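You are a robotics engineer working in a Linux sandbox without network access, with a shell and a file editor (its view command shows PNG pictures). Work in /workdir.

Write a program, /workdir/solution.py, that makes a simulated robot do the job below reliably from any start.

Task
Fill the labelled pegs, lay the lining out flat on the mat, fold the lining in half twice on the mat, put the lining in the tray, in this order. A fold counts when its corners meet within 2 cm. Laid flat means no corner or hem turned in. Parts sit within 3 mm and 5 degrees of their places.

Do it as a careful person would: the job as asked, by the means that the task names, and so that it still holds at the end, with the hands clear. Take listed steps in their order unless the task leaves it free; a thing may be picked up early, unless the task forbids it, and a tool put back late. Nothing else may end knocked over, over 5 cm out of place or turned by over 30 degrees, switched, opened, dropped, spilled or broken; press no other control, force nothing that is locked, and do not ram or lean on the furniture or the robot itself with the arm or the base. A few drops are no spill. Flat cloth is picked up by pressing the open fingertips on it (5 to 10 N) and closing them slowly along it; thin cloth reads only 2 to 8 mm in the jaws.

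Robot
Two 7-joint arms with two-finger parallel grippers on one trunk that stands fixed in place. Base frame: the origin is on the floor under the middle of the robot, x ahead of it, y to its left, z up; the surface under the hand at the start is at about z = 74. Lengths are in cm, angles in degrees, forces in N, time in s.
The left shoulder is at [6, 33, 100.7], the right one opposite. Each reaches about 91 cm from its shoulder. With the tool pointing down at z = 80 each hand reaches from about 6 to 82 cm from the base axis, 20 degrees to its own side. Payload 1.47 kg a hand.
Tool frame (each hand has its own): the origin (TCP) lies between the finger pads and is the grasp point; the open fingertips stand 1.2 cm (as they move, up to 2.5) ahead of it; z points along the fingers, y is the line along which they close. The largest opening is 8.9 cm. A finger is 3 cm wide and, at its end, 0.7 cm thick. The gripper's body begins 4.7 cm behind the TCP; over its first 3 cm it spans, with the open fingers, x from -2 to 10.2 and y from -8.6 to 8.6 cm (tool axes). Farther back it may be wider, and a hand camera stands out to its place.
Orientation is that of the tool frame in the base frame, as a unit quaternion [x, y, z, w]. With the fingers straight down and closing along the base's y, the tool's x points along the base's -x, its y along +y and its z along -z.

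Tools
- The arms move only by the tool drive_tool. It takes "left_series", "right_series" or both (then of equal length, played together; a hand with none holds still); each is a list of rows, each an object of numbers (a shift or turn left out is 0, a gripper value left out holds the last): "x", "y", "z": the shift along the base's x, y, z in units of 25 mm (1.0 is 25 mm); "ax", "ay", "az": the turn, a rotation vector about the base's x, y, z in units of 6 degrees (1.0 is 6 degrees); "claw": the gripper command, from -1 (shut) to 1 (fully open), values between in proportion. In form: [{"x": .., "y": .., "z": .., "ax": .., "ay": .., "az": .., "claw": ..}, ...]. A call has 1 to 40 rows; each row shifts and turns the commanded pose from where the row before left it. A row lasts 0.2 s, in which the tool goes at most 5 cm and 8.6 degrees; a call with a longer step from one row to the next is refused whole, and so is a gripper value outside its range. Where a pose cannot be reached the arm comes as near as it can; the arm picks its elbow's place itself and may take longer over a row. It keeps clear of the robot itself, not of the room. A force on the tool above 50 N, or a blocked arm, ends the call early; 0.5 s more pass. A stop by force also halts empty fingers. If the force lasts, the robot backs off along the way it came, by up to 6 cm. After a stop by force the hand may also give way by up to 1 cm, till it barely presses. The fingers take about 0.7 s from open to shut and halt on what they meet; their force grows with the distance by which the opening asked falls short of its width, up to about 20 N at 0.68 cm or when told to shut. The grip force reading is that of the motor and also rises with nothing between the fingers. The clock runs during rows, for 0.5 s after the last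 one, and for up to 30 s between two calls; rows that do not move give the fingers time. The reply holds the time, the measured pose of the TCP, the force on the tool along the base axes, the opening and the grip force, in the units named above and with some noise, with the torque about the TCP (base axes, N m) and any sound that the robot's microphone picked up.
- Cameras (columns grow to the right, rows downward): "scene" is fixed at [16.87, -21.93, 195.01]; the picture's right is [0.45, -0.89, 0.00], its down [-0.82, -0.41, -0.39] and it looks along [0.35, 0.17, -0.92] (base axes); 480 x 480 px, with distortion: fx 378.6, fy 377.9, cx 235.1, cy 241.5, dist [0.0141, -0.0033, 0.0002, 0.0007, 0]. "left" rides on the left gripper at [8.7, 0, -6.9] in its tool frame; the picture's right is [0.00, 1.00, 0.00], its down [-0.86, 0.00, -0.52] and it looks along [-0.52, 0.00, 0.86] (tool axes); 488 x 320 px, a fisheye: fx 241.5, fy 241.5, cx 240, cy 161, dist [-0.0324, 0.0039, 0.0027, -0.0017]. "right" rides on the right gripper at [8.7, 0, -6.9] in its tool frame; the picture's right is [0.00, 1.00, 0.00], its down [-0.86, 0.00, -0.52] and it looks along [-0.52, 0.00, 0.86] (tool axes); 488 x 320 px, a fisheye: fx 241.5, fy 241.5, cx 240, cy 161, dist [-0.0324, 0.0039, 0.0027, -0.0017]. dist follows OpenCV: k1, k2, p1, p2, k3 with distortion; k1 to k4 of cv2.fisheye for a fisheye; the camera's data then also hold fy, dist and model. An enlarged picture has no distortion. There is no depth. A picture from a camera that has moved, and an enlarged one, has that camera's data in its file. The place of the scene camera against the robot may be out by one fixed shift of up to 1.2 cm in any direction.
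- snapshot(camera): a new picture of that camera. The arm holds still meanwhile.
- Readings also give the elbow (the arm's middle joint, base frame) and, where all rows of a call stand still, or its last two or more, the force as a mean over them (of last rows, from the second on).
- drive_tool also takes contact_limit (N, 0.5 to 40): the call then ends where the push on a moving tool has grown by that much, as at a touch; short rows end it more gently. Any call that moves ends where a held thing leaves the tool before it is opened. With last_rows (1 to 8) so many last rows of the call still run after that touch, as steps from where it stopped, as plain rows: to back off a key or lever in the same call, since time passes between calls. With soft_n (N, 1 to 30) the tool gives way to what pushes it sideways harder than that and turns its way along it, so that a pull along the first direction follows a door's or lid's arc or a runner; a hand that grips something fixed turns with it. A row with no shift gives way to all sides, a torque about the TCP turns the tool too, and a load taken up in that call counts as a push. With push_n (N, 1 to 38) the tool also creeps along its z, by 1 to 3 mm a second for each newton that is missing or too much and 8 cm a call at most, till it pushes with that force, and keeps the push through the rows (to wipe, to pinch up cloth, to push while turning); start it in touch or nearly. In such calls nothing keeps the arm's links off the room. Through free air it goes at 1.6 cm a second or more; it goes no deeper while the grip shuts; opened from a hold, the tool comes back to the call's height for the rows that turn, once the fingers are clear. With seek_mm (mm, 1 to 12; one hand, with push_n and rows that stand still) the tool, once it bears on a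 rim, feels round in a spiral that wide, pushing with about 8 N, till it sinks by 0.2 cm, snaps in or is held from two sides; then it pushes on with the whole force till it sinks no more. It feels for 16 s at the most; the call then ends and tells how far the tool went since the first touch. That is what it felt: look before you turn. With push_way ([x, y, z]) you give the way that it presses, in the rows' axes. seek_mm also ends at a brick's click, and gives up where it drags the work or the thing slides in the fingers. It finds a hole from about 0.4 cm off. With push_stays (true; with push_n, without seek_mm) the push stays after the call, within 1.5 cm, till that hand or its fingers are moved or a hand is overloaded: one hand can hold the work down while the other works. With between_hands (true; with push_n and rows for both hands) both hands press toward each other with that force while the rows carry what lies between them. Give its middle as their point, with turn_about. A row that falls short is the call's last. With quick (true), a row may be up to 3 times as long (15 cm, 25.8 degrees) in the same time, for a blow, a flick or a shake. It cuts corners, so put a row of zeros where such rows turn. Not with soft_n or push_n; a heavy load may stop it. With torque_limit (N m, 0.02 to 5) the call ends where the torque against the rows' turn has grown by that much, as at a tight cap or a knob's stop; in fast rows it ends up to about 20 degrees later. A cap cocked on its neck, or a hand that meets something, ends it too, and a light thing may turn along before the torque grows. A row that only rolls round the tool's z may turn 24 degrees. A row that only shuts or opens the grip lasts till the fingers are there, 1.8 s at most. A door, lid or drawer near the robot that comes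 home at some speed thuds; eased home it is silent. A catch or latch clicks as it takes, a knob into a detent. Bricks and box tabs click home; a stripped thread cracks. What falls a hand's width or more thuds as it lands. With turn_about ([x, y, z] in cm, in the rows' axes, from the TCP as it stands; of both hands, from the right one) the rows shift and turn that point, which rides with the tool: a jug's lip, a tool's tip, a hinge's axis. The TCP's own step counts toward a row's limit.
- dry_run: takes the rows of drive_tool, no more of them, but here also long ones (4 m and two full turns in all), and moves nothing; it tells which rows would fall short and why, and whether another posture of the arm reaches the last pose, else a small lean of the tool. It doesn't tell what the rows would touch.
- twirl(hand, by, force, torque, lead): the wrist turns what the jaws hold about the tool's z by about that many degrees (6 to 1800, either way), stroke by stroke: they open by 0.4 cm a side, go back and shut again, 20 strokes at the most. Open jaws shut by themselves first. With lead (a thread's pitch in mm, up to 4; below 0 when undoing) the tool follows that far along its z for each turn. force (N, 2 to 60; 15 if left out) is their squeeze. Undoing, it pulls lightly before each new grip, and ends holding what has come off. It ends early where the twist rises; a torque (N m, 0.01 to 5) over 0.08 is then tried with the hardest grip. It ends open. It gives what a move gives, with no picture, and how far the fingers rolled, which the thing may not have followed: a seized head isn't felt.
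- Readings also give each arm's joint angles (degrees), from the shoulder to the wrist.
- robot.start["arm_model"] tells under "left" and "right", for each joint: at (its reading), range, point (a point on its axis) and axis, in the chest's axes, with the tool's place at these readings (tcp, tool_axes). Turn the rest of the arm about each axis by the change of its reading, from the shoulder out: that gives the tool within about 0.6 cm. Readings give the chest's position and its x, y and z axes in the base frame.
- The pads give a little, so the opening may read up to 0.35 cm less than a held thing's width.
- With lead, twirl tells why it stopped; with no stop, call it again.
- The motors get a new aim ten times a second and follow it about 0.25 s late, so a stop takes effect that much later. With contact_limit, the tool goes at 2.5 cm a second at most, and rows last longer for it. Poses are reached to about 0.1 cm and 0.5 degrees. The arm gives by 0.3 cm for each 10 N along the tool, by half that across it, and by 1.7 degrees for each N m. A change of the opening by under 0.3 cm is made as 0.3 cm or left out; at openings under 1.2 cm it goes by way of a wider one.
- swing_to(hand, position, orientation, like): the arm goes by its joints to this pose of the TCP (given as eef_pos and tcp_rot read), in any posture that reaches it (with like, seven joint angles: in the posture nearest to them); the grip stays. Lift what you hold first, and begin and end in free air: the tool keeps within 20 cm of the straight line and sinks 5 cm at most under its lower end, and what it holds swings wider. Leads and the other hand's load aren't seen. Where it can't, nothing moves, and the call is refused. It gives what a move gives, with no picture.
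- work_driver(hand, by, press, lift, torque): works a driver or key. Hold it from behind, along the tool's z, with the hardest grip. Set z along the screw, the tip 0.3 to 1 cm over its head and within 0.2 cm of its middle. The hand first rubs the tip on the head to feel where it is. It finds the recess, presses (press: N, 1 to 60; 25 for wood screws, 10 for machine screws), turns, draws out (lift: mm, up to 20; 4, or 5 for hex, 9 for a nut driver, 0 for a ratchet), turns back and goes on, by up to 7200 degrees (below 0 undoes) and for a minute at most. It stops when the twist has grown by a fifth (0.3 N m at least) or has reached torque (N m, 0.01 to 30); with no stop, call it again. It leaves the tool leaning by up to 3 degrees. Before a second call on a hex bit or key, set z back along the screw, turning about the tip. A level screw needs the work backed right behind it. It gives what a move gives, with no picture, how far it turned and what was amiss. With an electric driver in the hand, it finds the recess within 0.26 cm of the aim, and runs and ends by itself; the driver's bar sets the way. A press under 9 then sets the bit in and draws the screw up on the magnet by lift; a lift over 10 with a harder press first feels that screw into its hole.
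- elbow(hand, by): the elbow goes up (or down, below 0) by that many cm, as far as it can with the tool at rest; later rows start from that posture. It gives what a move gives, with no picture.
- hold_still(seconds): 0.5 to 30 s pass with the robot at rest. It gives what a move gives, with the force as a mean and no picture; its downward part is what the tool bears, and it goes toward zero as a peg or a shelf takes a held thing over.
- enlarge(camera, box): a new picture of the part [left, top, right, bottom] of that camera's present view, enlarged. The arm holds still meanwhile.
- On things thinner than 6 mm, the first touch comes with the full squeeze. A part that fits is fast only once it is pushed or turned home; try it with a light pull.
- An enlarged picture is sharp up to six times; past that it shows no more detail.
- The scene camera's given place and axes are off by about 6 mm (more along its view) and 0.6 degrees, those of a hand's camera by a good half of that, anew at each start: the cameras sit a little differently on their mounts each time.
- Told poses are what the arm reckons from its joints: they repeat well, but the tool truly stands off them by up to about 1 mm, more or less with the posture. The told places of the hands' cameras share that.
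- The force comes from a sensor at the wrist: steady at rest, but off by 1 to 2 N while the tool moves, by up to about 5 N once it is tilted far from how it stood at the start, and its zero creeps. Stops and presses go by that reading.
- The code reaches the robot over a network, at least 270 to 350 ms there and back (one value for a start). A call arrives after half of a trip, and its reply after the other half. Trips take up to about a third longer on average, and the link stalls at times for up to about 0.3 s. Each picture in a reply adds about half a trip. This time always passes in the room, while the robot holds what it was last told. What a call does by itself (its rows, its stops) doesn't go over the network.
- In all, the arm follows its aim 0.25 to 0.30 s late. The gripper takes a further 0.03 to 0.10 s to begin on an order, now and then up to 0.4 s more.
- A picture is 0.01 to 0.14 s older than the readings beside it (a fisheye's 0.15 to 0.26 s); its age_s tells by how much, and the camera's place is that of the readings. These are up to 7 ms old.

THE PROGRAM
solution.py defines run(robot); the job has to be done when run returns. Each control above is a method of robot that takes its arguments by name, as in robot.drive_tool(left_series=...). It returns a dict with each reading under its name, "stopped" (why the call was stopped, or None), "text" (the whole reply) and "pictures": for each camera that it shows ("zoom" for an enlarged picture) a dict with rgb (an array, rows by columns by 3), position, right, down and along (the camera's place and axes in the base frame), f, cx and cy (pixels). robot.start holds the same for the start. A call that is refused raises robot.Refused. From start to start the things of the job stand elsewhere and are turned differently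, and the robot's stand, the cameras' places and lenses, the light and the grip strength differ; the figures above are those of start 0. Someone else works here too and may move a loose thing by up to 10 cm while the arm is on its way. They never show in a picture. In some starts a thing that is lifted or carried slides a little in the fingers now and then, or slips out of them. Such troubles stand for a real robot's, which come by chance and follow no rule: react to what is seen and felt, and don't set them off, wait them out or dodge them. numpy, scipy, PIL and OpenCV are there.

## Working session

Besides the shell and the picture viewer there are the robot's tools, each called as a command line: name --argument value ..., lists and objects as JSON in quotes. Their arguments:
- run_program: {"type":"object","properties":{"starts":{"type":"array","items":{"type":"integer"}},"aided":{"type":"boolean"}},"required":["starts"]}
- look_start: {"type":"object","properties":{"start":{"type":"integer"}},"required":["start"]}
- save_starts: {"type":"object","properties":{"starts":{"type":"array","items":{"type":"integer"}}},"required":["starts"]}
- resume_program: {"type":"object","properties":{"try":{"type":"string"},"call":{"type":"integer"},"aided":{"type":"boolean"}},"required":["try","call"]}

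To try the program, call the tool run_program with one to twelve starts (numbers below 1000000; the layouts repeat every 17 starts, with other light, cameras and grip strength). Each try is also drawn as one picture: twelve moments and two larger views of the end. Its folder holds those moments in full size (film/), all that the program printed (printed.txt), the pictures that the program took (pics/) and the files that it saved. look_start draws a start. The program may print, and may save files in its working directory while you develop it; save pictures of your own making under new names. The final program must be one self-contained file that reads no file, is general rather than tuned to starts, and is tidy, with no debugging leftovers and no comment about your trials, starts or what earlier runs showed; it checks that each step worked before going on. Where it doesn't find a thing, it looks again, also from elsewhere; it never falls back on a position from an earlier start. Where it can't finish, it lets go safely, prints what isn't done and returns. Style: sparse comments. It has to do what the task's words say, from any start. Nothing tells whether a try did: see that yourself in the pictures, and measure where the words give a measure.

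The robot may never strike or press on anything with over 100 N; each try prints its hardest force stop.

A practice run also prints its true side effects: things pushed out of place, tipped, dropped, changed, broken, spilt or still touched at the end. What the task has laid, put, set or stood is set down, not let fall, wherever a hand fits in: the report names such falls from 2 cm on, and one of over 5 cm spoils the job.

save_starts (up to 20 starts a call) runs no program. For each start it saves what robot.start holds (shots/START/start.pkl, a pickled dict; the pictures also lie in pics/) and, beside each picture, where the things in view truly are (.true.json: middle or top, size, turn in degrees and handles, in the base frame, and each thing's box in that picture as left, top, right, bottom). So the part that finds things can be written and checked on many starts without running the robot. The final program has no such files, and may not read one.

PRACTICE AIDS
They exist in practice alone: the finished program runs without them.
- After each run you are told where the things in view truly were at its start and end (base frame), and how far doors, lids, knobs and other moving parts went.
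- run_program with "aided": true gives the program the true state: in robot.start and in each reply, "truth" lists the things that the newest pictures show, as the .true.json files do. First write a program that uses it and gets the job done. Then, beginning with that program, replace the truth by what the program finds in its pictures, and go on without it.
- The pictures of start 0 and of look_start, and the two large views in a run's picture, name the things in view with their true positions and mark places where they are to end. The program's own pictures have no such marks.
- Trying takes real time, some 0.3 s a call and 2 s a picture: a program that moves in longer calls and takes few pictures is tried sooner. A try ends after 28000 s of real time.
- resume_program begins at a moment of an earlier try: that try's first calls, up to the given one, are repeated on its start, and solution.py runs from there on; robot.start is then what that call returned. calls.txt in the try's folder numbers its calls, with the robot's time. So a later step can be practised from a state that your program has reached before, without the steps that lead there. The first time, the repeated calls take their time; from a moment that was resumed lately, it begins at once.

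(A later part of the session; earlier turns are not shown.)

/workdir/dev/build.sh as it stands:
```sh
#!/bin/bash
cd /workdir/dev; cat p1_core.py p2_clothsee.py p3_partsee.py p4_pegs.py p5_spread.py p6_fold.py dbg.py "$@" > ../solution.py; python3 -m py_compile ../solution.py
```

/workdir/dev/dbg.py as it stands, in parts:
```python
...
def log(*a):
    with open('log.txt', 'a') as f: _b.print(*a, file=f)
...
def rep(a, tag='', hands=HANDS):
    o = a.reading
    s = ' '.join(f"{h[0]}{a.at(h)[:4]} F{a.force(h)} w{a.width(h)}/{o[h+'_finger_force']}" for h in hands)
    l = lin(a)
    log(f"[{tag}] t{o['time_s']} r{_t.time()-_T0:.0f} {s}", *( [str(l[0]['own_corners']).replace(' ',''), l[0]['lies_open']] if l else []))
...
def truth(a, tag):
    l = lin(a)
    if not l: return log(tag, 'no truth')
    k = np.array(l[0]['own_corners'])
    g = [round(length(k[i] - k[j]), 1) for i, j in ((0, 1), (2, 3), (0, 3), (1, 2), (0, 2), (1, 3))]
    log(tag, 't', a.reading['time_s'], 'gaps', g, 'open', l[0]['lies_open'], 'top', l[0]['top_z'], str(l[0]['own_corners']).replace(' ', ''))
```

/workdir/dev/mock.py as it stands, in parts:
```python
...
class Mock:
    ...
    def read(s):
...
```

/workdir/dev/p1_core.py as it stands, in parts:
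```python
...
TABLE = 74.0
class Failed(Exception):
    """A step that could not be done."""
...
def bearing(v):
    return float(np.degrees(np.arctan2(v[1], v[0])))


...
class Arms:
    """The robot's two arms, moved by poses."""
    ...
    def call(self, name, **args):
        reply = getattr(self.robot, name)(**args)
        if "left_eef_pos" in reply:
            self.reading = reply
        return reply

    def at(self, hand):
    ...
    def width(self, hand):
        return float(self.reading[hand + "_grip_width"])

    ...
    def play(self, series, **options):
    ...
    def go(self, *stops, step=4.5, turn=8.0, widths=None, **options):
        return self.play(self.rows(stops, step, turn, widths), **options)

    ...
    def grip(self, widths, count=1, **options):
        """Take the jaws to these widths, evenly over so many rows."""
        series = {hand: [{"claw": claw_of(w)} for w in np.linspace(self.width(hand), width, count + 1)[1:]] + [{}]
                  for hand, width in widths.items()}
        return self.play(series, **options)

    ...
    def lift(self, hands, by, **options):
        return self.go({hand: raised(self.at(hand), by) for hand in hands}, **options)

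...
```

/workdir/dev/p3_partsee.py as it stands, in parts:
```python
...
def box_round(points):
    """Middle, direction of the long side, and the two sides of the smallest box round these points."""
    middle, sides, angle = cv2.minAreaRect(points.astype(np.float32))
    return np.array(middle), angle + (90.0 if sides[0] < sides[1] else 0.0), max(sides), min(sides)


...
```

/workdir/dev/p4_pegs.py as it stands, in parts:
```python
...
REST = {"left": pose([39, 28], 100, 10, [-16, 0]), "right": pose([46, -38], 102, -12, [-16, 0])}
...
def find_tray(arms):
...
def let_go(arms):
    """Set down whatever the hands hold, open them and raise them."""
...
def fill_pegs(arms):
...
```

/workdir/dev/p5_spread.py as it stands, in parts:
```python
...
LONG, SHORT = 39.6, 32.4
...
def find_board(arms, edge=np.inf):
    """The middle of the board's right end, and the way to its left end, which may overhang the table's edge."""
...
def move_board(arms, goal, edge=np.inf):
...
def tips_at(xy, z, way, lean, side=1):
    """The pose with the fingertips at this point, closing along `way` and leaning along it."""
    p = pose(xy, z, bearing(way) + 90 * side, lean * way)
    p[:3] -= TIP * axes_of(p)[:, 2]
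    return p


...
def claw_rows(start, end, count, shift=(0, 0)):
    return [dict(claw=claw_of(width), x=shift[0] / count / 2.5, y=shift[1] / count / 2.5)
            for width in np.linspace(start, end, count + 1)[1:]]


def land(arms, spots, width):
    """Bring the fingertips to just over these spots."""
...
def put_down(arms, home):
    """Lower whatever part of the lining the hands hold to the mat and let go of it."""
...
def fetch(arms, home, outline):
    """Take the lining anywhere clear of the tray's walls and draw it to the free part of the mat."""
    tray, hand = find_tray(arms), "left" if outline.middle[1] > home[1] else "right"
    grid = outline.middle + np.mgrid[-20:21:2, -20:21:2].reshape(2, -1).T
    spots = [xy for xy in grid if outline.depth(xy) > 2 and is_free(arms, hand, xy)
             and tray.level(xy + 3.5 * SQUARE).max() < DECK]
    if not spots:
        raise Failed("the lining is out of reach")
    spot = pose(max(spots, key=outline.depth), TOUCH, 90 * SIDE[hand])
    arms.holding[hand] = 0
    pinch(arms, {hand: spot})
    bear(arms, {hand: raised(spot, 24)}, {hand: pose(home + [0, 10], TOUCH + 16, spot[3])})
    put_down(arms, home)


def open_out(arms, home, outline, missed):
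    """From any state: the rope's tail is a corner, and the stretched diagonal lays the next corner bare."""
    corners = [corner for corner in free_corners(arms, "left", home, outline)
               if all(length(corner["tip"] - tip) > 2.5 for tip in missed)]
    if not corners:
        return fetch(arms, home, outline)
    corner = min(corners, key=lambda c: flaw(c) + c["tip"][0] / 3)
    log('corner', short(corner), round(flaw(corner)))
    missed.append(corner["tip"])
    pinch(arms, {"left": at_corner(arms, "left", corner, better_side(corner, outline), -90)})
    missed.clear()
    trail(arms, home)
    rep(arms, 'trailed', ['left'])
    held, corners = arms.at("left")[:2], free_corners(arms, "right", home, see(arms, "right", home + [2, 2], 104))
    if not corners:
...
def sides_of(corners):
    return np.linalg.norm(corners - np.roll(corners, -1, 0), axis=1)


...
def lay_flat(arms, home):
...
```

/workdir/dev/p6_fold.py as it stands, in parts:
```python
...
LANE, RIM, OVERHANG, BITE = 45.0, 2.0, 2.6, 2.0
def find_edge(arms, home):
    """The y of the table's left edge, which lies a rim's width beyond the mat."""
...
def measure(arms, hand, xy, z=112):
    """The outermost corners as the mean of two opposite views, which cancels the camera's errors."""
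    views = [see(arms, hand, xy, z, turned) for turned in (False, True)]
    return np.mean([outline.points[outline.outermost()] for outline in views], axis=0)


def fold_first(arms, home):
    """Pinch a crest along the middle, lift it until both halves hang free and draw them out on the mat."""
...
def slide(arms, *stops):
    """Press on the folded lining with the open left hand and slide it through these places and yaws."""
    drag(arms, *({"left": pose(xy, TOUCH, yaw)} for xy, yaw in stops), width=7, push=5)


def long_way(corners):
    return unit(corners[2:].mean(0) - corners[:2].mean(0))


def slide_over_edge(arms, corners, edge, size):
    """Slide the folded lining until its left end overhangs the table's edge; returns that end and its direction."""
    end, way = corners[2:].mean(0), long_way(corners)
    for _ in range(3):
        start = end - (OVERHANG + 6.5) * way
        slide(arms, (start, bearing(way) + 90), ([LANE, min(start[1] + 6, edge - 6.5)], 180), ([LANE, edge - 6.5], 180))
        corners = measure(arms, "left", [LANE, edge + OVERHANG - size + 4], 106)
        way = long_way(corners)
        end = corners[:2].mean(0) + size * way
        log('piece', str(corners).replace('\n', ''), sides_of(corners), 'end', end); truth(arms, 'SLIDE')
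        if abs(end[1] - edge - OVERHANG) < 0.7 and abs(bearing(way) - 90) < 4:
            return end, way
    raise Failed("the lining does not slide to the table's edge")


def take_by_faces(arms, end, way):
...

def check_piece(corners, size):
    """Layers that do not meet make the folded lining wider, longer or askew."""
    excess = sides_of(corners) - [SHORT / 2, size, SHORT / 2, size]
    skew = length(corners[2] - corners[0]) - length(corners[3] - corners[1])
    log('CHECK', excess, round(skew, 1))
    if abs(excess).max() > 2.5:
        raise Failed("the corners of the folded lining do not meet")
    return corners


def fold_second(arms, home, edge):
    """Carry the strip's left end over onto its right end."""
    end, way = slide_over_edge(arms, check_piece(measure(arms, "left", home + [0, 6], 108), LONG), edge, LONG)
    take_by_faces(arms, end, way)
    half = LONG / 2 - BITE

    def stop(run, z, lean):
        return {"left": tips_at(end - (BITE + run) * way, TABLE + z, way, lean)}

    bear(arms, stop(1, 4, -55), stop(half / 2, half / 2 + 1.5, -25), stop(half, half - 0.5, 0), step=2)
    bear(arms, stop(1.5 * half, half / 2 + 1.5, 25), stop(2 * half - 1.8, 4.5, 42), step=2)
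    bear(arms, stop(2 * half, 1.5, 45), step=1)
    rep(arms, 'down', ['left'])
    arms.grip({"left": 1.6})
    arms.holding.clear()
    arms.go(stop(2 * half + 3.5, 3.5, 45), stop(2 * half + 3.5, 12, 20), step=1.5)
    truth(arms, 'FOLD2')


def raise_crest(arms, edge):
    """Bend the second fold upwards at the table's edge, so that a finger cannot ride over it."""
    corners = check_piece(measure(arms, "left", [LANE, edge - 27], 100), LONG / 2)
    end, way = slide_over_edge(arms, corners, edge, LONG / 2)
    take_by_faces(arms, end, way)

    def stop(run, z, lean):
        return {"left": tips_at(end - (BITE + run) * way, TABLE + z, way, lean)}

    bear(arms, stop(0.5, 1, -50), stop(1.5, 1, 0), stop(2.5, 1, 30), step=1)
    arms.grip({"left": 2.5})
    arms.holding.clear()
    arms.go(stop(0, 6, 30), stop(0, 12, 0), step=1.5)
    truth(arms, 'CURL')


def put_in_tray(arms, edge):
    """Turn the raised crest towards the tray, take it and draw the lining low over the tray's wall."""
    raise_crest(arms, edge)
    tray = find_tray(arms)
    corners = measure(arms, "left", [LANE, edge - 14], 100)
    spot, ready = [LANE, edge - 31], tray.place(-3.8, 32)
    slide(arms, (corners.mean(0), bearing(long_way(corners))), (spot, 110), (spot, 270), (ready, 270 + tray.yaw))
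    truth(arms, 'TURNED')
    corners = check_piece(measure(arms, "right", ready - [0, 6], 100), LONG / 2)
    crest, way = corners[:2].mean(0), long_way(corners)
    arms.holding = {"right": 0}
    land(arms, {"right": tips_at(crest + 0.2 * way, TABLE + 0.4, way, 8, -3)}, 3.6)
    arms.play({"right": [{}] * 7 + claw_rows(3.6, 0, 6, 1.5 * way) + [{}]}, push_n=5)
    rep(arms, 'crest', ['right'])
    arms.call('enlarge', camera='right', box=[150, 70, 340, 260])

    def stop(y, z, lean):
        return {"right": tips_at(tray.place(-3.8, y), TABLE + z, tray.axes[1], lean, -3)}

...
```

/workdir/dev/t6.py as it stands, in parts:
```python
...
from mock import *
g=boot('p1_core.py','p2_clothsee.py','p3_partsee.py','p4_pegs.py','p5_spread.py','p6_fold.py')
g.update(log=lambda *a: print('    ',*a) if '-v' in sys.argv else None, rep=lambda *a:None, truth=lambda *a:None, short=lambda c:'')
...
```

View /workdir/tmp/m.png

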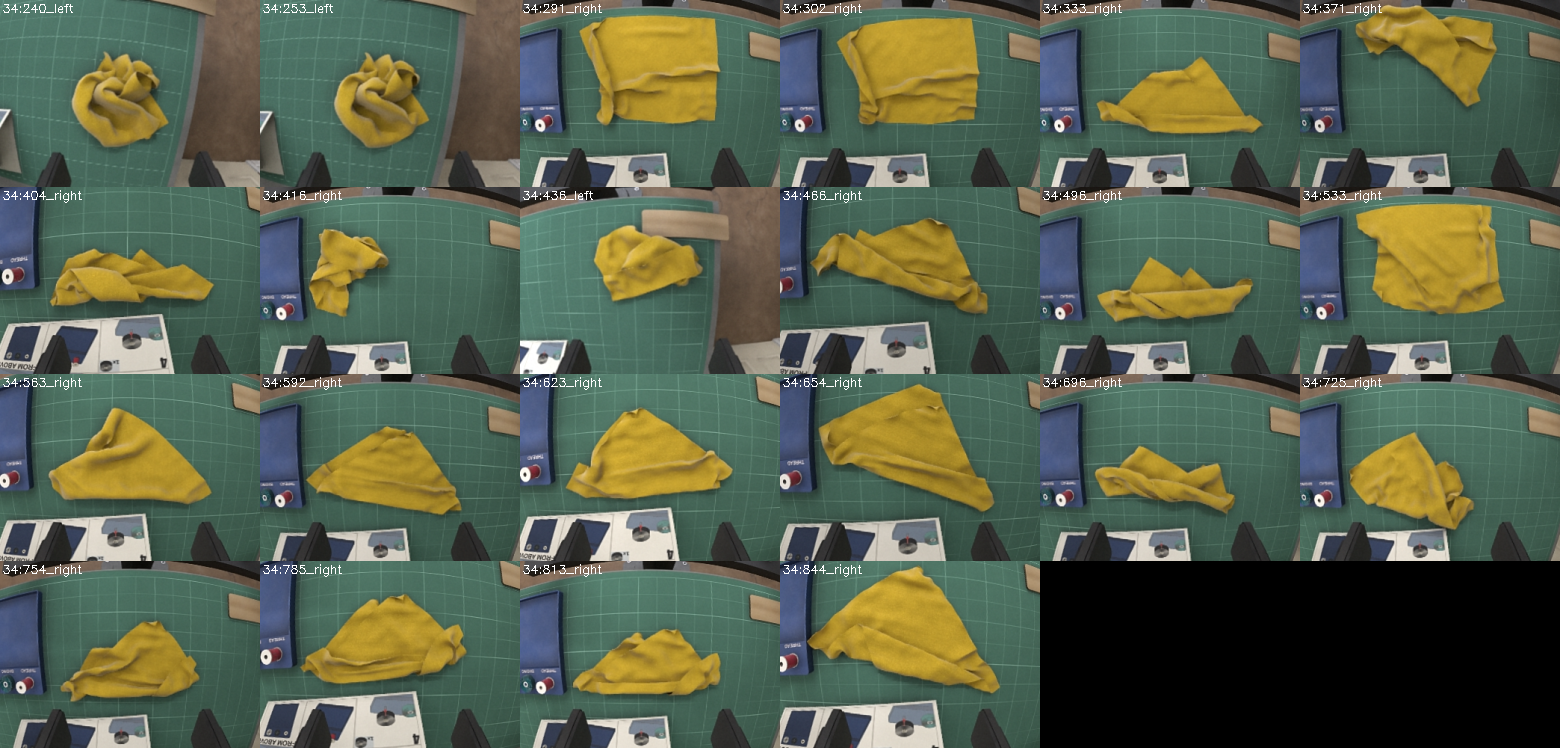

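```bash
cd /workdir/dev; cp p6_fold.py old4_p6.py; python3 - <<'E'
s=open('p6_fold.py').read()
a=s.index('def slide_over_edge'); b=s.index('def check_piece')
s=s[:a]+'''def take_end(arms, corners, edge, size):
    """Slide the folded lining until its left end overhangs the table's edge and take that end by its faces.

    Returns a function that gives the hand's stop for a run towards the other end, a height and a lean.
    """
    def stop(run, z, lean):
        return {"left": tips_at(end - (BITE + run) * way, TABLE + z, way, lean)}

    end, way = corners[2:].mean(0), long_way(corners)
    for _ in range(4):
        start = end - (OVERHANG + 6.5) * way
        slide(arms, (start, bearing(way) + 90), ([LANE, min(start[1] + 6, edge - 6.5)], 180), ([LANE, edge - 6.5], 180))
        corners = measure(arms, "left", [LANE, edge + OVERHANG - size + 4], 106)
        way = long_way(corners)
        end = corners[:2].mean(0) + size * way
        log('piece', str(corners).replace('\\n', ''), sides_of(corners), 'end', end); truth(arms, 'SLIDE')
        if abs(end[1] - edge - OVERHANG) > 0.7 or abs(bearing(way) - 90) > 4:
            continue
        arms.go(stop(-5, 10, -30), stop(-5, 0, -75), widths={"left": 4.4})
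        rep(arms, 'before', ['left'])
        arms.go(stop(-2.5, -0.4, -75), stop(0, -0.1, -75), step=0.6, contact_limit=4)
        arms.grip({"left": 0}, 4)
        rep(arms, 'faces', ['left'])
        arms.call('enlarge', camera='left', box=[150, 70, 340, 260])
        if arms.width("left") > 0.08:
            arms.holding = {"left": 0}
            return stop
        arms.go(stop(-5, 0, -75), stop(-5, 10, -30), widths={"left": 4.4})
    raise Failed("the end of the folded lining cannot be taken")


'''+s[b:]
s=s.replace('''    end, way = slide_over_edge(arms, check_piece(measure(arms, "left", home + [0, 6], 108), LONG), edge, LONG)
    take_by_faces(arms, end, way)
    half = LONG / 2 - BITE

    def stop(run, z, lean):
        return {"left": tips_at(end - (BITE + run) * way, TABLE + z, way, lean)}

''','''    stop = take_end(arms, check_piece(measure(arms, "left", home + [0, 6], 108), LONG), edge, LONG)
    half = LONG / 2 - BITE
''')
s=s.replace('''    corners = check_piece(measure(arms, "left", [LANE, edge - 27], 100), LONG / 2)
    end, way = slide_over_edge(arms, corners, edge, LONG / 2)
    take_by_faces(arms, end, way)

    def stop(run, z, lean):
        return {"left": tips_at(end - (BITE + run) * way, TABLE + z, way, lean)}

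''','''    stop = take_end(arms, check_piece(measure(arms, "left", [LANE, edge - 27], 100), LONG / 2), edge, LONG / 2)
''')
a=s.index('    corners = check_piece(measure(arms, "right", ready'); b=s.index('    def stop(y, z, lean):')
s=s[:a]+'''    take_crest(arms, ready)

'''+s[b:]
s=s.replace('''def put_in_tray(''','''def take_crest(arms, near):
    for _ in range(3):
        corners = check_piece(measure(arms, "right", near - [0, 6], 100), LONG / 2)
        crest, way = corners[:2].mean(0), long_way(corners)
        land(arms, {"right": tips_at(crest + 0.2 * way, TABLE + 0.4, way, 8, -3)}, 3.6)
        arms.play({"right": [{}] * 7 + claw_rows(3.6, 0, 6, 1.5 * way) + [{}]}, push_n=5)
        rep(arms, 'crest', ['right'])
        arms.call('enlarge', camera='right', box=[150, 70, 340, 260])
        if arms.width("right") > 0.3:
            arms.holding = {"right": 0}
            return
        arms.grip({"right": 2})
        arms.lift(["right"], 8)
    raise Failed("the folded lining cannot be picked up")


def put_in_tray(''')
open('p6_fold.py','w').write(s)

s=open('p5_spread.py').read()
s=s.replace('''    if not corners:
        return fetch(arms, home, outline)
''','''    if not corners or outline.area > 0.88 * np.prod(box_round(outline.points)[2:]):
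        return fetch(arms, home, outline)
''')
s=s.replace('''"""Take the lining anywhere clear of the tray's walls and draw it to the free part of the mat."""''','''"""Lift the lining by its middle, which undoes folds, and lower it on the free part of the mat."""''')
open('p5_spread.py','w').write(s)

s=open('p1_core.py').read()
s=s.replace('''        reply = getattr(self.robot, name)(**args)
''','''        try:
            reply = getattr(self.robot, name)(**args)
        except self.robot.Refused as refusal:
            raise Failed(f"the robot refused {name}: {refusal}") from None
''')
open('p1_core.py','w').write(s)
E
grep -n "crest" ../runs/062_start*/log.txt ../runs/069_start36/log.txt | cut -c1-160; grep -n "faces" ../runs/062_start*/log.txt ../runs/069_start36/log.txt | cut -c1-140
```

```text
../runs/062_start36/log.txt:134:[crest] t811.5 r1681 r[ 37.7 -18.6  77.   -0.8] F[ 0.6 -2.2  7. ] w0.49/3.7 [[46.0,-1.0,74.3],[45.9,-0.8,74.2],[45.2,-0.8,74.1],
../runs/062_start37/log.txt:98:[crest] t615.9 r1372 r[ 38.3 -18.2  76.8  -1.8] F[-0.2 -2.1  5.8] w0.65/8.6 [[46.6,-0.6,74.3],[46.9,-0.9,74.2],[46.5,-1.2,74.1],[
../runs/062_start38/log.txt:173:[crest] t986.9 r2428 r[37.9 -7.8 76.9 -1.1] F[ 0.9 -1.8  6. ] w0.6/6.6 [[46.4,7.7,74.8],[44.5,9.9,74.1],[46.0,9.2,74.7],[44.7,9.
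../runs/062_start39/log.txt:90:[crest] t596.8 r1268 r[ 38.3 -18.9  76.8  -0.9] F[-0.8 -1.8  7.4] w0.64/3.5 [[46.5,-1.6,74.1],[46.0,-1.6,75.0],[46.5,-0.9,74.1],[
../runs/062_start42/log.txt:144:[crest] t864.0 r2034 r[ 38.5 -17.8  76.9  -1.5] F[-0.5 -2.5  6.4] w0.17/9.2 [[46.4,-0.2,74.6],[46.9,-0.6,74.1],[46.3,0.2,74.1],[
../runs/062_start46/log.txt:97:[crest] t619.7 r1374 r[ 37.4 -18.5  76.8  -3.1] F[-0.6 -1.8  5.9] w0.69/3.7 [[46.4,-1.5,74.1],[45.8,-1.0,74.8],[46.2,-0.9,74.1],[
../runs/062_start50/log.txt:168:[crest] t959.9 r2251 r[ 37.7 -12.8  77.   -1.8] F[ 0.5 -1.4  5.2] w0.32/4.8 [[46.2,4.6,74.4],[46.2,4.8,74.2],[46.0,4.9,74.1],[45
../runs/069_start36/log.txt:12:[crest] t935.4 r345 r[  37.6  -18.7   77.1 -180.8] F[ 0.8 -1.4  6. ] w0.49/7.6 [[45.8,-1.0,74.3],[45.6,-0.7,74.2],[45.1,-0.7,74.1
../runs/062_start36/log.txt:126:[faces] t735.3 r1496 l[ 45.5  48.7  74.6 179.9] F[-1.6  0.5  1. ] w0.35/5.8 [[37.3,48.4,73.6],[37.1,9.1,74.1
../runs/062_start37/log.txt:90:[faces] t542.2 r1174 l[ 45.1  48.3  74.6 180.3] F[-2.9  1.4  1.6] w0.41/6.0 [[37.0,48.0,74.8],[37.1,8.3,74.2]
../runs/062_start38/log.txt:165:[faces] t908.9 r2221 l[ 46.   58.4  74.8 178.3] F[-0.4  0.7  3.5] w0.35/10.0 [[37.4,57.9,73.8],[38.2,18.3,74
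../runs/062_start39/log.txt:82:[faces] t520.1 r1093 l[ 45.3  48.2  74.7 179.3] F[-0.4 -0.3  2.6] w0.44/8.7 [[36.8,8.5,74.1],[37.7,47.9,73.4]
../runs/062_start42/log.txt:136:[faces] t786.6 r1827 l[ 45.1  48.7  74.6 180.3] F[0.  0.1 0.8] w0.33/5.6 [[36.9,48.4,73.6],[37.0,9.2,74.1],[
../runs/062_start46/log.txt:89:[faces] t543.7 r1205 l[ 45.1  48.4  74.7 180. ] F[0.2 0.1 2.8] w0.41/6.8 [[37.3,8.7,74.1],[37.7,47.7,73.4],[3
../runs/062_start50/log.txt:160:[faces] t886.6 r2036 l[ 45.3  53.8  74.5 179.3] F[ 0.2 -0.1  2.1] w0.36/8.5 [[37.1,53.5,73.9],[36.9,14.4,74.
../runs/069_start36/log.txt:7:[faces] t864.0 r160 l[ 45.3  48.5  74.8 178.8] F[-1.9 -0.7  2.2] w0.51/26.3 [[37.0,29.1,74.3],[37.1,28.9,74.2]
```

```bash
cd /workdir/dev; sed -i 's/if arms.width("right") > 0.3:/if arms.width("right") > 0.4:/' p6_fold.py
cat > p7_run.py <<'E'


# ---------------------------------------------------------------- the job

def stow_lining(arms, home, to_do):
    """Lay the lining flat, fold it twice and put it in the tray; where a step fails, begin anew."""
    steps = list(to_do)
    for tries_left in (2, 1, 0):
        to_do[:] = steps
        lay_flat(arms, home)
        to_do.pop(0)
        try:
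            edge = find_edge(arms, home)
            fold_first(arms, home)
            fold_second(arms, home, edge)
            to_do.pop(0)
            put_in_tray(arms, edge)
            to_do.pop(0)
            return
        except Failed as trouble:
            log('ANEW', trouble)
            if not tries_left:
                raise
            put_down(arms, home)


def run(robot):
    arms = Arms(robot)
    to_do = ["fill the pegs", "lay the lining flat", "fold it twice", "put it in the tray"]
    try:
        home = np.array([40.0, fill_pegs(arms).middle[1] + 36.5])
        to_do.pop(0)
        board, rim = find_board(arms), home[1] + 53.5
        try:
            move_board(arms, (board[0] + [0, np.clip(home[1] + 30 - board[0][1], 0, 15)], board[1]), rim - 2)
            log('CLOTH', arms.reading['time_s'])
            stow_lining(arms, home, to_do)
        finally:
            put_down(arms, home)
            to_do.append("put the board back")
            move_board(arms, board, rim)
            to_do.pop()
        if find_tray(arms).pegs:
            to_do.append("fill the pegs")
    except Failed as trouble:
        log('FAILED', trouble)
        print("Stopped:", trouble)
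        let_go(arms)
    arms.go(REST)
    if to_do:
        print("Not done:", "; ".join(to_do))
E
cat > e41.py <<'E'
class _Late(Exception): pass
_survey = survey
def survey(arms, home):
    if arms.reading['time_s'] > 2100: raise _Late()
    return _survey(arms, home)
_run = run
def run(robot):
    try:
        _run(robot)
    except _Late:
        print('LATE')
    except Exception:
        import traceback; log(traceback.format_exc()); print(traceback.format_exc()[-600:])
    print(round(_t.time()-_T0))
E
sed -i 's/p6_fold.py dbg.py/p6_fold.py p7_run.py dbg.py/' build.sh; ./build.sh e41.py; cd ..; python3 dev/t6.py; grep -h "^edge" runs/062_start*/log.txt; grep -h "^board" runs/062_start3[678]/log.txt
```

```text
flat ok 21
comb ok 34
stretch ok 12
wipe ok 23
brush0 ok 18
brush1 ok 21
brush2 ok 21
brush3 ok 17
turn ok 21
turn2 ok 23
comb2 ok 36
align-40 ok 18
align30 ok 17
fetch ok 24
open ok 21
fold1 ok 31
45.89999999999989
edge ok 16
fold2 ok 49
tray Failed: the corners of the folded lining do not meet 91
edge [np.float64(43.97999999999994), np.float64(43.419999999999945)]
edge [np.float64(43.66999999999994), np.float64(43.78999999999995)]
edge [np.float64(53.97999999999994), np.float64(53.86999999999995)]
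edge [np.float64(43.29999999999994), np.float64(43.94999999999994)]
edge [np.float64(43.89999999999994), np.float64(44.18999999999994)]
edge [np.float64(43.269999999999946), np.float64(44.08999999999994)]
edge [np.float64(49.19999999999994), np.float64(48.989999999999945)]
board (array([30. , 14.6]), 88.6830825805664) (array([30. , 24.4]), 88.65210723876953)
board (array([30.5, 24.3]), 90.0) (array([30. , 24.4]), 88.65210723876953)
board (array([28.6, 13.8]), 77.9052505493164) (array([28.6, 24.6]), 77.81634521484375)
board (array([28.9, 24.4]), 78.2317123413086) (array([28.6, 24.6]), 77.81634521484375)
board (array([29. , 24.4]), 78.11132049560547) (array([28.6, 13.8]), 77.81634521484375)
board (array([29.2, 13.7]), 79.04592895507812) (array([28.6, 13.8]), 77.81634521484375)
board (array([29.7, 23.8]), 90.0) (array([29.6, 34.6]), 90.0)
board (array([29.2, 34.3]), 90.0) (array([29.6, 34.6]), 90.0)
board (array([29.2, 34.2]), 90.0) (array([29.6, 23.8]), 90.0)
board (array([29.3, 23.9]), 90.0) (array([29.6, 23.8]), 90.0)
```

```bash
cd /workdir/dev; sed -i 's/home\[1\] + 53.5$/home[1] + 51.5/; s/board\[1\]), rim - 2)/board[1]), rim)/' p7_run.py; grep -n "rim" p7_run.py; ./build.sh e41.py
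```

```text
33:        board, rim = find_board(arms), home[1] + 51.5
35:            move_board(arms, (board[0] + [0, np.clip(home[1] + 30 - board[0][1], 0, 15)], board[1]), rim)
41:            move_board(arms, board, rim)
```

run_program --starts '[51,52,53,55,57,58,60,61,62,64,65,66]' --aided true

```text
start 51: the program ran to its end; ended at 702 s after 331 calls; force stops 0; side effects: none; picture: runs/070_start51/film.png
truly, at the start (base frame, cm): spool of red thread middle [36.8, 11.4, 75.6], turned 52.0 degrees; roll of teal binding middle [26.4, 38.6, 75.5], turned -125.0 degrees; roll of black webbing middle [32.6, 28.5, 76.0], turned 158.0 degrees; lining middle [57.3, 28.3, 76.0], its own corners [[54.2, 32.3, 74.1], [47.8, 23.8, 75.5], [66.3, 27.6, 74.1], [61.6, 40.3, 74.1]], 24% lying open; mat top [54.5, -8.0, 74.0], turned -90.0 degrees; tray top [37.7, -42.0, 74.5], turned -90.0 degrees; trimmings board middle [30.0, 25.5, 74.4], turned -90.0 degrees; leaflet middle [74.5, -19.9, 87.3], turned -85.0 degrees
truly, at the end (base frame, cm): spool of red thread middle [52.8, -33.8, 79.3], turned 178.0 degrees; roll of teal binding middle [52.8, -42.0, 77.8], turned -127.0 degrees; roll of black webbing middle [52.8, -50.2, 78.0], turned 159.0 degrees; lining middle [44.9, 25.7, 75.5], its own corners [[39.5, 22.5, 74.1], [44.9, 33.8, 74.1], [43.9, 13.3, 75.6], [46.0, 41.0, 74.1]], 26% lying open; mat top [54.5, -8.0, 74.0], turned -90.0 degrees; tray top [37.7, -42.0, 74.5], turned -90.0 degrees; tray middle [41.5, -42.0, 76.5], turned -90.0 degrees; trimmings board middle [30.2, 26.0, 74.4], turned -89.0 degrees; leaflet middle [74.5, -19.9, 87.3], turned -85.0 degrees
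Stopped: the lining does not lie flat
Not done: lay the lining flat; fold it twice; put it in the tray
1563

start 52: the program ran to its end; ended at 605 s after 339 calls; force stops 0; side effects: none; picture: runs/070_start52/film.png
truly, at the start (base frame, cm): spool of red thread middle [27.6, 8.7, 75.6], turned -1.0 degrees; roll of teal binding middle [34.1, 38.4, 75.5], turned -111.0 degrees; roll of black webbing middle [33.4, 24.6, 76.0], turned -105.0 degrees; lining middle [55.8, 19.5, 75.9], its own corners [[51.1, 24.7, 74.1], [47.3, 11.3, 76.0], [65.6, 21.2, 74.1], [57.8, 33.4, 74.1]], 25% lying open; mat top [54.5, -8.0, 74.0], turned -90.0 degrees; tray top [37.7, -42.0, 74.5], turned -90.0 degrees; trimmings board middle [30.0, 25.5, 74.4], turned -90.0 degrees; leaflet middle [73.4, -6.7, 87.3], turned -97.0 degrees; tray middle [41.5, -42.0, 76.5], turned -90.0 degrees
truly, at the end (base frame, cm): spool of red thread middle [52.9, -33.7, 79.3], turned 117.0 degrees; roll of teal binding middle [52.7, -42.0, 77.8], turned -115.0 degrees; roll of black webbing middle [52.8, -50.2, 78.0], turned -145.0 degrees; lining middle [39.5, -2.9, 74.7], its own corners [[25.2, -18.2, 74.1], [50.8, -16.8, 76.8], [53.5, 13.2, 74.3], [27.5, 13.0, 75.5]], 65% lying open; mat top [54.5, -8.0, 74.0], turned -90.0 degrees; tray top [37.7, -42.0, 74.5], turned -90.0 degrees; tray middle [41.5, -42.0, 76.5], turned -90.0 degrees; trimmings board middle [30.0, 25.5, 74.4], turned -90.0 degrees
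Stopped: the lining does not lie flat
Not done: lay the lining flat; fold it twice; put it in the tray
987

start 53: the program ran to its end; ended at 722 s after 336 calls; force stops 0; side effects: none; picture: runs/070_start53/film.png
truly, at the start (base frame, cm): spool of red thread middle [24.6, 10.0, 75.6], turned 156.0 degrees; roll of teal binding middle [26.1, 38.2, 75.6], turned -152.0 degrees; roll of black webbing middle [26.6, 25.4, 76.0], turned -176.0 degrees; lining middle [59.5, 25.7, 76.0], its own corners [[56.2, 33.2, 74.1], [50.1, 19.7, 75.5], [70.0, 24.0, 74.1], [59.2, 37.8, 74.1]], 28% lying open; mat top [54.5, -8.0, 74.0], turned -90.0 degrees; tray top [37.7, -42.0, 74.5], turned -90.0 degrees; leaflet middle [71.2, -19.8, 87.3], turned -86.0 degrees; trimmings board middle [30.1, 26.3, 74.4], turned -91.0 degrees; tray middle [41.5, -42.0, 76.5], turned -90.0 degrees
truly, at the end (base frame, cm): spool of red thread middle [52.8, -33.9, 79.3], turned -3.0 degrees; roll of teal binding middle [52.7, -42.0, 77.8], turned -153.0 degrees; roll of black webbing middle [52.8, -50.3, 78.0], turned -176.0 degrees; lining middle [45.8, -6.5, 74.6], its own corners [[49.4, 17.1, 74.5], [56.5, -19.3, 74.8], [42.5, -29.4, 74.1], [27.9, 4.6, 75.3]], 68% lying open; mat top [54.5, -8.0, 74.0], turned -90.0 degrees; tray top [37.7, -42.0, 74.5], turned -90.0 degrees; tray middle [41.5, -42.0, 76.5], turned -90.0 degrees; trimmings board middle [29.6, 26.2, 74.4], turned -92.0 degrees; leaflet middle [71.2, -19.8, 87.3], turned -86.0 degrees
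Stopped: the lining does not lie flat
Not done: lay the lining flat; fold it twice; put it in the tray
1513

start 55: the program ran to its end; ended at 1991 s after 833 calls; force stops 0; side effects: none; picture: runs/070_start55/film.png
truly, at the start (base frame, cm): spool of red thread middle [26.7, 31.0, 77.3], turned 154.0 degrees; roll of teal binding middle [32.2, 24.8, 75.8], turned 177.0 degrees; roll of black webbing middle [34.9, 35.3, 75.8], turned -101.0 degrees; lining middle [48.8, 28.2, 76.0], its own corners [[46.3, 34.2, 74.1], [39.2, 22.3, 75.5], [59.5, 27.5, 74.1], [50.2, 40.6, 74.1]], 27% lying open; mat top [54.5, 2.0, 74.0], turned -90.0 degrees; tray top [37.7, -32.0, 74.5], turned -90.0 degrees; trimmings board middle [30.0, 35.5, 74.4], turned -90.0 degrees; leaflet middle [75.9, -5.5, 87.3], turned -78.0 degrees; tray middle [41.5, -32.0, 76.5], turned -90.0 degrees
truly, at the end (base frame, cm): spool of red thread middle [52.7, -24.0, 79.3], turned 144.0 degrees; roll of teal binding middle [52.9, -32.1, 77.8], turned 177.0 degrees; roll of black webbing middle [52.9, -40.3, 78.0], turned -99.0 degrees; lining middle [37.4, -32.5, 75.0], its own corners [[45.4, -22.4, 75.6], [45.4, -22.4, 74.8], [44.5, -22.8, 74.6], [42.3, -24.0, 75.2]], 26% lying open; mat top [54.5, 2.0, 74.0], turned -90.0 degrees; tray top [37.7, -32.2, 74.5], turned -90.0 degrees; tray middle [41.5, -32.1, 76.5], turned -90.0 degrees; trimmings board middle [30.3, 35.9, 74.4], turned -90.0 degrees; teal cord lock barrel middle [56.0, -64.5, 76.4], turned -90.0 degrees; red cord lock barrel middle [62.0, -64.5, 76.4], turned -90.0 degrees; barrel block middle [62.0, -64.5, 74.6], turned -90.0 degrees; black cord lock barrel middle [68.0, -64.5, 76.4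], turned -90.0 degrees
Stopped: the lining does not lie flat
Not done: lay the lining flat; fold it twice; put it in the tray
2440

start 57: the program ran to its end; ended at 1632 s after 840 calls; force stops 0; side effects: none; picture: runs/070_start57/film.png
truly, at the start (base frame, cm): spool of red thread middle [37.8, 26.0, 75.7], turned -92.0 degrees; roll of teal binding middle [25.8, 43.0, 75.7], turned 131.0 degrees; roll of black webbing middle [30.0, 35.1, 76.0], turned -90.0 degrees; lining middle [58.8, 32.3, 75.9], its own corners [[55.2, 38.2, 74.1], [50.4, 25.2, 75.8], [68.1, 31.6, 74.1], [62.1, 45.9, 74.1]], 25% lying open; mat top [54.5, 2.0, 74.0], turned -90.0 degrees; tray top [37.7, -32.0, 74.5], turned -90.0 degrees; trimmings board middle [30.0, 35.5, 74.4], turned -90.0 degrees; leaflet middle [75.5, -4.3, 87.3], turned -99.0 degrees
truly, at the end (base frame, cm): spool of red thread middle [52.7, -23.8, 79.3], turned -86.0 degrees; roll of teal binding middle [52.8, -32.0, 77.8], turned 131.0 degrees; roll of black webbing middle [52.8, -40.2, 78.0], turned -89.0 degrees; lining middle [37.3, -31.5, 74.8], its own corners [[44.8, -21.9, 74.8], [44.3, -21.7, 74.9], [44.6, -22.2, 75.0], [44.7, -21.9, 74.6]], 26% lying open; mat top [54.5, 2.0, 74.0], turned -90.0 degrees; tray top [37.7, -32.0, 74.5], turned -90.0 degrees; tray middle [41.5, -32.0, 76.5], turned -90.0 degrees; trimmings board middle [29.8, 35.5, 74.4], turned -90.0 degrees; teal cord lock barrel middle [56.0, -64.5, 76.4], turned -90.0 degrees; red cord lock barrel middle [62.0, -64.5, 76.4], turned -90.0 degrees; barrel block middle [62.0, -64.5, 74.6], turned -90.0 degrees; black cord lock barrel middle [68.0, -64.5, 76.4], turned -90.0 degrees
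Stopped: the lining does not lie flat
Not done: lay the lining flat; fold it twice; put it in the tray
2240

start 58: the program ran to its end; ended at 569 s after 295 calls; force stops 0; side effects: none; picture: runs/070_start58/film.png
truly, at the start (base frame, cm): spool of red thread middle [30.4, 17.8, 77.3], turned -140.0 degrees; roll of teal binding middle [32.0, 33.5, 75.8], turned 10.0 degrees; roll of black webbing middle [29.0, 25.3, 76.0], turned -87.0 degrees; lining middle [58.3, 17.7, 76.2], its own corners [[54.8, 20.5, 74.1], [49.0, 11.4, 75.3], [68.8, 13.7, 74.1], [61.6, 31.1, 74.1]], 26% lying open; mat top [54.5, -8.0, 74.0], turned -90.0 degrees; tray top [37.7, -42.0, 74.5], turned -90.0 degrees; trimmings board middle [28.9, 25.7, 74.4], turned -87.0 degrees; leaflet middle [69.3, -9.2, 87.3], turned -90.0 degrees; tray middle [41.5, -42.0, 76.5], turned -90.0 degrees
truly, at the end (base frame, cm): spool of red thread middle [52.8, -33.8, 79.3], turned -141.0 degrees; roll of teal binding middle [52.7, -42.0, 77.8], turned 8.0 degrees; roll of black webbing middle [52.8, -50.3, 78.0], turned -87.0 degrees; lining middle [43.2, 19.0, 75.0], its own corners [[37.8, -0.1, 74.1], [48.7, 12.3, 77.0], [43.2, 40.5, 74.1], [48.1, 15.3, 74.5]], 31% lying open; mat top [54.5, -8.0, 74.0], turned -90.0 degrees; tray top [37.7, -42.0, 74.5], turned -90.0 degrees; tray middle [41.5, -42.0, 76.5], turned -90.0 degrees; trimmings board middle [28.9, 25.8, 74.4], turned -86.0 degrees; leaflet middle [69.3, -9.2, 87.3], turned -90.0 degrees
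Stopped: the lining does not lie flat
Not done: lay the lining flat; fold it twice; put it in the tray
1045

start 60: the program ran to its end; ended at 2094 s after 892 calls; force stops 0; side effects: none; picture: runs/070_start60/film.png
truly, at the start (base frame, cm): spool of red thread middle [34.4, 19.8, 75.6], turned 18.0 degrees; roll of teal binding middle [34.5, 43.0, 75.6], turned -114.0 degrees; roll of black webbing middle [29.5, 33.0, 76.0], turned 20.0 degrees; lining middle [58.5, 28.3, 75.7], its own corners [[55.3, 31.5, 74.1], [49.2, 21.6, 75.4], [68.2, 28.7, 74.1], [64.6, 42.1, 74.1]], 30% lying open; mat top [54.5, 2.0, 74.0], turned -90.0 degrees; tray top [37.7, -32.0, 74.5], turned -90.0 degrees; leaflet middle [74.2, -9.4, 87.3], turned -108.0 degrees; trimmings board middle [30.0, 35.5, 74.4], turned -90.0 degrees; tray middle [41.5, -32.0, 76.5], turned -90.0 degrees
truly, at the end (base frame, cm): spool of red thread middle [52.8, -23.9, 79.3], turned 125.0 degrees; roll of teal binding middle [52.7, -32.1, 77.8], turned -115.0 degrees; roll of black webbing middle [52.9, -40.2, 78.0], turned 15.0 degrees; lining middle [37.2, -32.2, 74.9], its own corners [[44.7, -22.6, 74.6], [44.5, -22.9, 75.8], [44.5, -22.3, 74.8], [44.7, -22.7, 74.8]], 25% lying open; mat top [54.5, 2.0, 74.0], turned -90.0 degrees; tray top [37.6, -32.1, 74.5], turned -90.0 degrees; tray middle [41.5, -32.1, 76.5], turned -90.0 degrees; trimmings board middle [29.4, 35.6, 74.4], turned -92.0 degrees; teal cord lock barrel middle [56.0, -64.5, 76.4], turned -90.0 degrees; red cord lock barrel middle [62.0, -64.5, 76.4], turned -90.0 degrees; barrel block middle [62.0, -64.5, 74.6], turned -90.0 degrees; black cord lock barrel middle [68.0, -64.5, 76.4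], turned -90.0 degrees; leaflet middle [74.2, -9.4, 87.3], turned -108.0 degrees
Stopped: the lining does not lie flat
Not done: lay the lining flat; fold it twice; put it in the tray
2438

start 61: the program ran to its end; ended at 969 s after 429 calls; force stops 0; side effects: none; picture: runs/070_start61/film.png
truly, at the start (base frame, cm): spool of red thread middle [37.6, 13.3, 75.6], turned -107.0 degrees; roll of teal binding middle [34.0, 36.0, 75.8], turned 70.0 degrees; roll of black webbing middle [32.4, 23.5, 76.0], turned 143.0 degrees; lining middle [48.5, 19.6, 76.2], its own corners [[46.4, 22.2, 74.1], [40.5, 13.5, 75.6], [59.1, 18.1, 74.1], [52.4, 32.1, 74.1]], 24% lying open; mat top [54.5, -8.0, 74.0], turned -90.0 degrees; tray top [37.7, -42.0, 74.5], turned -90.0 degrees; trimmings board middle [30.7, 26.1, 74.4], turned -95.0 degrees; leaflet middle [71.0, -21.0, 87.3], turned -86.0 degrees
truly, at the end (base frame, cm): spool of red thread middle [52.8, -33.9, 79.3], turned -147.0 degrees; roll of teal binding middle [52.8, -42.0, 77.8], turned 69.0 degrees; roll of black webbing middle [52.8, -50.2, 78.0], turned 143.0 degrees; lining middle [37.6, -41.6, 74.9], its own corners [[45.2, -32.1, 74.6], [44.8, -32.4, 75.3], [45.1, -32.2, 75.1], [45.4, -32.0, 74.8]], 26% lying open; mat top [54.5, -8.0, 74.0], turned -90.0 degrees; tray top [37.7, -42.0, 74.5], turned -90.0 degrees; trimmings board middle [30.9, 26.2, 74.4], turned -95.0 degrees; tray middle [41.5, -42.0, 76.5], turned -90.0 degrees; leaflet middle [71.0, -21.0, 87.3], turned -86.0 degrees
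Stopped: the lining does not lie flat
Not done: lay the lining flat; fold it twice; put it in the tray
1512

start 62: the program ran to its end; ended at 1920 s after 785 calls; force stops 0; side effects: none; picture: runs/070_start62/film.png
truly, at the start (base frame, cm): spool of red thread middle [38.5, 25.6, 75.6], turned 101.0 degrees; roll of teal binding middle [29.8, 31.9, 75.8], turned -87.0 degrees; roll of black webbing middle [26.8, 21.8, 76.0], turned -31.0 degrees; lining middle [50.6, 23.6, 75.8], its own corners [[46.6, 25.4, 74.1], [41.3, 15.2, 75.6], [58.1, 24.5, 74.1], [51.8, 36.3, 74.1]], 23% lying open; mat top [54.5, -8.0, 74.0], turned -90.0 degrees; tray top [37.7, -42.0, 74.5], turned -90.0 degrees; trimmings board middle [30.3, 23.4, 74.4], turned -87.0 degrees; leaflet middle [74.2, -18.7, 87.3], turned -76.0 degrees; tray middle [41.5, -42.0, 76.5], turned -90.0 degrees
truly, at the end (base frame, cm): spool of red thread middle [52.8, -34.0, 79.3], turned -93.0 degrees; roll of teal binding middle [52.8, -42.2, 77.8], turned -85.0 degrees; roll of black webbing middle [52.9, -50.4, 78.0], turned -30.0 degrees; lining middle [37.6, -42.3, 74.9], its own corners [[44.5, -32.2, 75.0], [45.4, -32.7, 74.7], [44.9, -32.6, 74.6], [44.6, -32.7, 75.4]], 26% lying open; mat top [54.5, -8.0, 74.0], turned -90.0 degrees; tray top [37.6, -42.3, 74.5], turned -90.0 degrees; tray middle [41.5, -42.2, 76.5], turned -90.0 degrees; trimmings board middle [30.1, 23.1, 74.4], turned -87.0 degrees; leaflet middle [74.2, -18.7, 87.3], turned -76.0 degrees
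Stopped: the lining does not lie flat
Not done: lay the lining flat; fold it twice; put it in the tray
2239

start 64: the program ran to its end; ended at 1076 s after 461 calls; force stops 1, the hardest at 50 N; side effects: none; picture: runs/070_start64/film.png
truly, at the start (base frame, cm): spool of red thread middle [30.3, 9.3, 75.7], turned -4.0 degrees; roll of teal binding middle [31.9, 38.2, 75.7], turned -138.0 degrees; roll of black webbing middle [27.0, 24.3, 76.0], turned -170.0 degrees; lining middle [56.9, 23.5, 75.8], its own corners [[55.5, 29.2, 74.1], [47.8, 17.0, 76.1], [66.9, 22.4, 74.1], [59.2, 37.2, 74.1]], 27% lying open; mat top [54.5, -8.0, 74.0], turned -90.0 degrees; tray top [37.7, -42.0, 74.5], turned -90.0 degrees; trimmings board middle [30.0, 25.5, 74.4], turned -90.0 degrees; leaflet middle [76.9, -13.8, 87.3], turned -102.0 degrees; tray middle [41.5, -42.0, 76.5], turned -90.0 degrees
truly, at the end (base frame, cm): spool of red thread middle [52.8, -33.8, 79.3], turned 66.0 degrees; roll of teal binding middle [52.7, -42.0, 77.8], turned -143.0 degrees; roll of black webbing middle [52.8, -50.2, 78.0], turned -174.0 degrees; lining middle [38.1, -5.8, 74.3], its own corners [[34.1, -22.0, 75.0], [57.0, -17.4, 74.1], [54.8, 10.7, 74.2], [31.3, 8.9, 74.4]], 73% lying open; mat top [54.5, -8.0, 74.0], turned -90.0 degrees; tray top [37.7, -42.0, 74.5], turned -90.0 degrees; tray middle [41.5, -42.0, 76.5], turned -90.0 degrees; trimmings board middle [29.8, 25.5, 74.4], turned -90.0 degrees; leaflet middle [76.9, -13.8, 87.3], turned -102.0 degrees
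Stopped: the lining does not lie flat
Not done: lay the lining flat; fold it twice; put it in the tray
1973

start 65: the program ran to its end; ended at 1718 s after 831 calls; force stops 0; side effects: none; picture: runs/070_start65/film.png
truly, at the start (base frame, cm): spool of red thread middle [30.0, 19.1, 75.7], turned -6.0 degrees; roll of teal binding middle [26.8, 44.1, 75.8], turned 109.0 degrees; roll of black webbing middle [34.5, 32.9, 75.8], turned 173.0 degrees; lining middle [52.2, 35.8, 75.8], its own corners [[50.3, 40.8, 74.1], [42.7, 30.3, 75.5], [60.5, 33.6, 74.1], [57.9, 48.4, 74.1]], 23% lying open; mat top [54.5, 2.0, 74.0], turned -90.0 degrees; tray top [37.7, -32.0, 74.5], turned -90.0 degrees; leaflet middle [70.0, -6.5, 87.3], turned -87.0 degrees; trimmings board middle [29.9, 35.2, 74.4], turned -96.0 degrees; tray middle [41.5, -32.0, 76.5], turned -90.0 degrees
truly, at the end (base frame, cm): spool of red thread middle [52.8, -23.9, 79.3], turned -159.0 degrees; roll of teal binding middle [52.9, -32.0, 77.8], turned 109.0 degrees; roll of black webbing middle [52.9, -40.1, 78.0], turned 176.0 degrees; lining middle [37.9, -31.8, 74.9], its own corners [[45.3, -22.0, 75.0], [45.5, -22.2, 74.7], [45.4, -22.1, 74.6], [45.3, -22.3, 75.2]], 26% lying open; mat top [54.5, 2.0, 74.0], turned -90.0 degrees; tray top [37.7, -32.0, 74.5], turned -90.0 degrees; tray middle [41.5, -32.0, 76.5], turned -90.0 degrees; trimmings board middle [30.0, 35.4, 74.4], turned -95.0 degrees; teal cord lock barrel middle [56.0, -64.5, 76.4], turned -90.0 degrees; red cord lock barrel middle [62.0, -64.5, 76.4], turned -90.0 degrees; barrel block middle [62.0, -64.5, 74.6], turned -90.0 degrees; black cord lock barrel middle [68.0, -64.5, 76.4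], turned -90.0 degrees; leaflet middle [70.0, -6.5, 87.3], turned -87.0 degrees
Stopped: the lining does not lie flat
Not done: lay the lining flat; fold it twice; put it in the tray
2561

start 66: the program ran to its end; ended at 2133 s after 861 calls; force stops 0; side effects: none; picture: runs/070_start66/film.png
truly, at the start (base frame, cm): spool of red thread middle [31.8, 16.4, 77.3], turned 153.0 degrees; roll of teal binding middle [29.7, 35.9, 75.7], turned -109.0 degrees; roll of black webbing middle [29.2, 23.2, 76.0], turned -95.0 degrees; lining middle [48.3, 18.8, 75.9], its own corners [[44.6, 21.3, 74.1], [40.0, 11.5, 75.3], [57.7, 19.6, 74.1], [51.0, 32.7, 74.1]], 29% lying open; mat top [54.5, -8.0, 74.0], turned -90.0 degrees; tray top [37.7, -42.0, 74.5], turned -90.0 degrees; leaflet middle [70.0, -8.8, 87.3], turned -84.0 degrees; trimmings board middle [29.2, 23.6, 74.4], turned -95.0 degrees; tray middle [41.5, -42.0, 76.5], turned -90.0 degrees
truly, at the end (base frame, cm): spool of red thread middle [52.8, -34.0, 79.3], turned 151.0 degrees; roll of teal binding middle [52.8, -42.2, 77.8], turned -104.0 degrees; roll of black webbing middle [52.7, -50.4, 78.0], turned -91.0 degrees; lining middle [37.5, -42.3, 74.9], its own corners [[45.3, -33.1, 75.0], [45.2, -33.1, 74.6], [45.2, -33.1, 74.8], [45.2, -32.7, 74.9]], 26% lying open; mat top [54.5, -8.0, 74.0], turned -90.0 degrees; tray top [37.6, -42.1, 74.5], turned -90.0 degrees; tray middle [41.5, -42.1, 76.5], turned -90.0 degrees; trimmings board middle [30.0, 23.1, 74.4], turned -96.0 degrees; leaflet middle [70.0, -8.8, 87.3], turned -84.0 degrees
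LATE
2579
```

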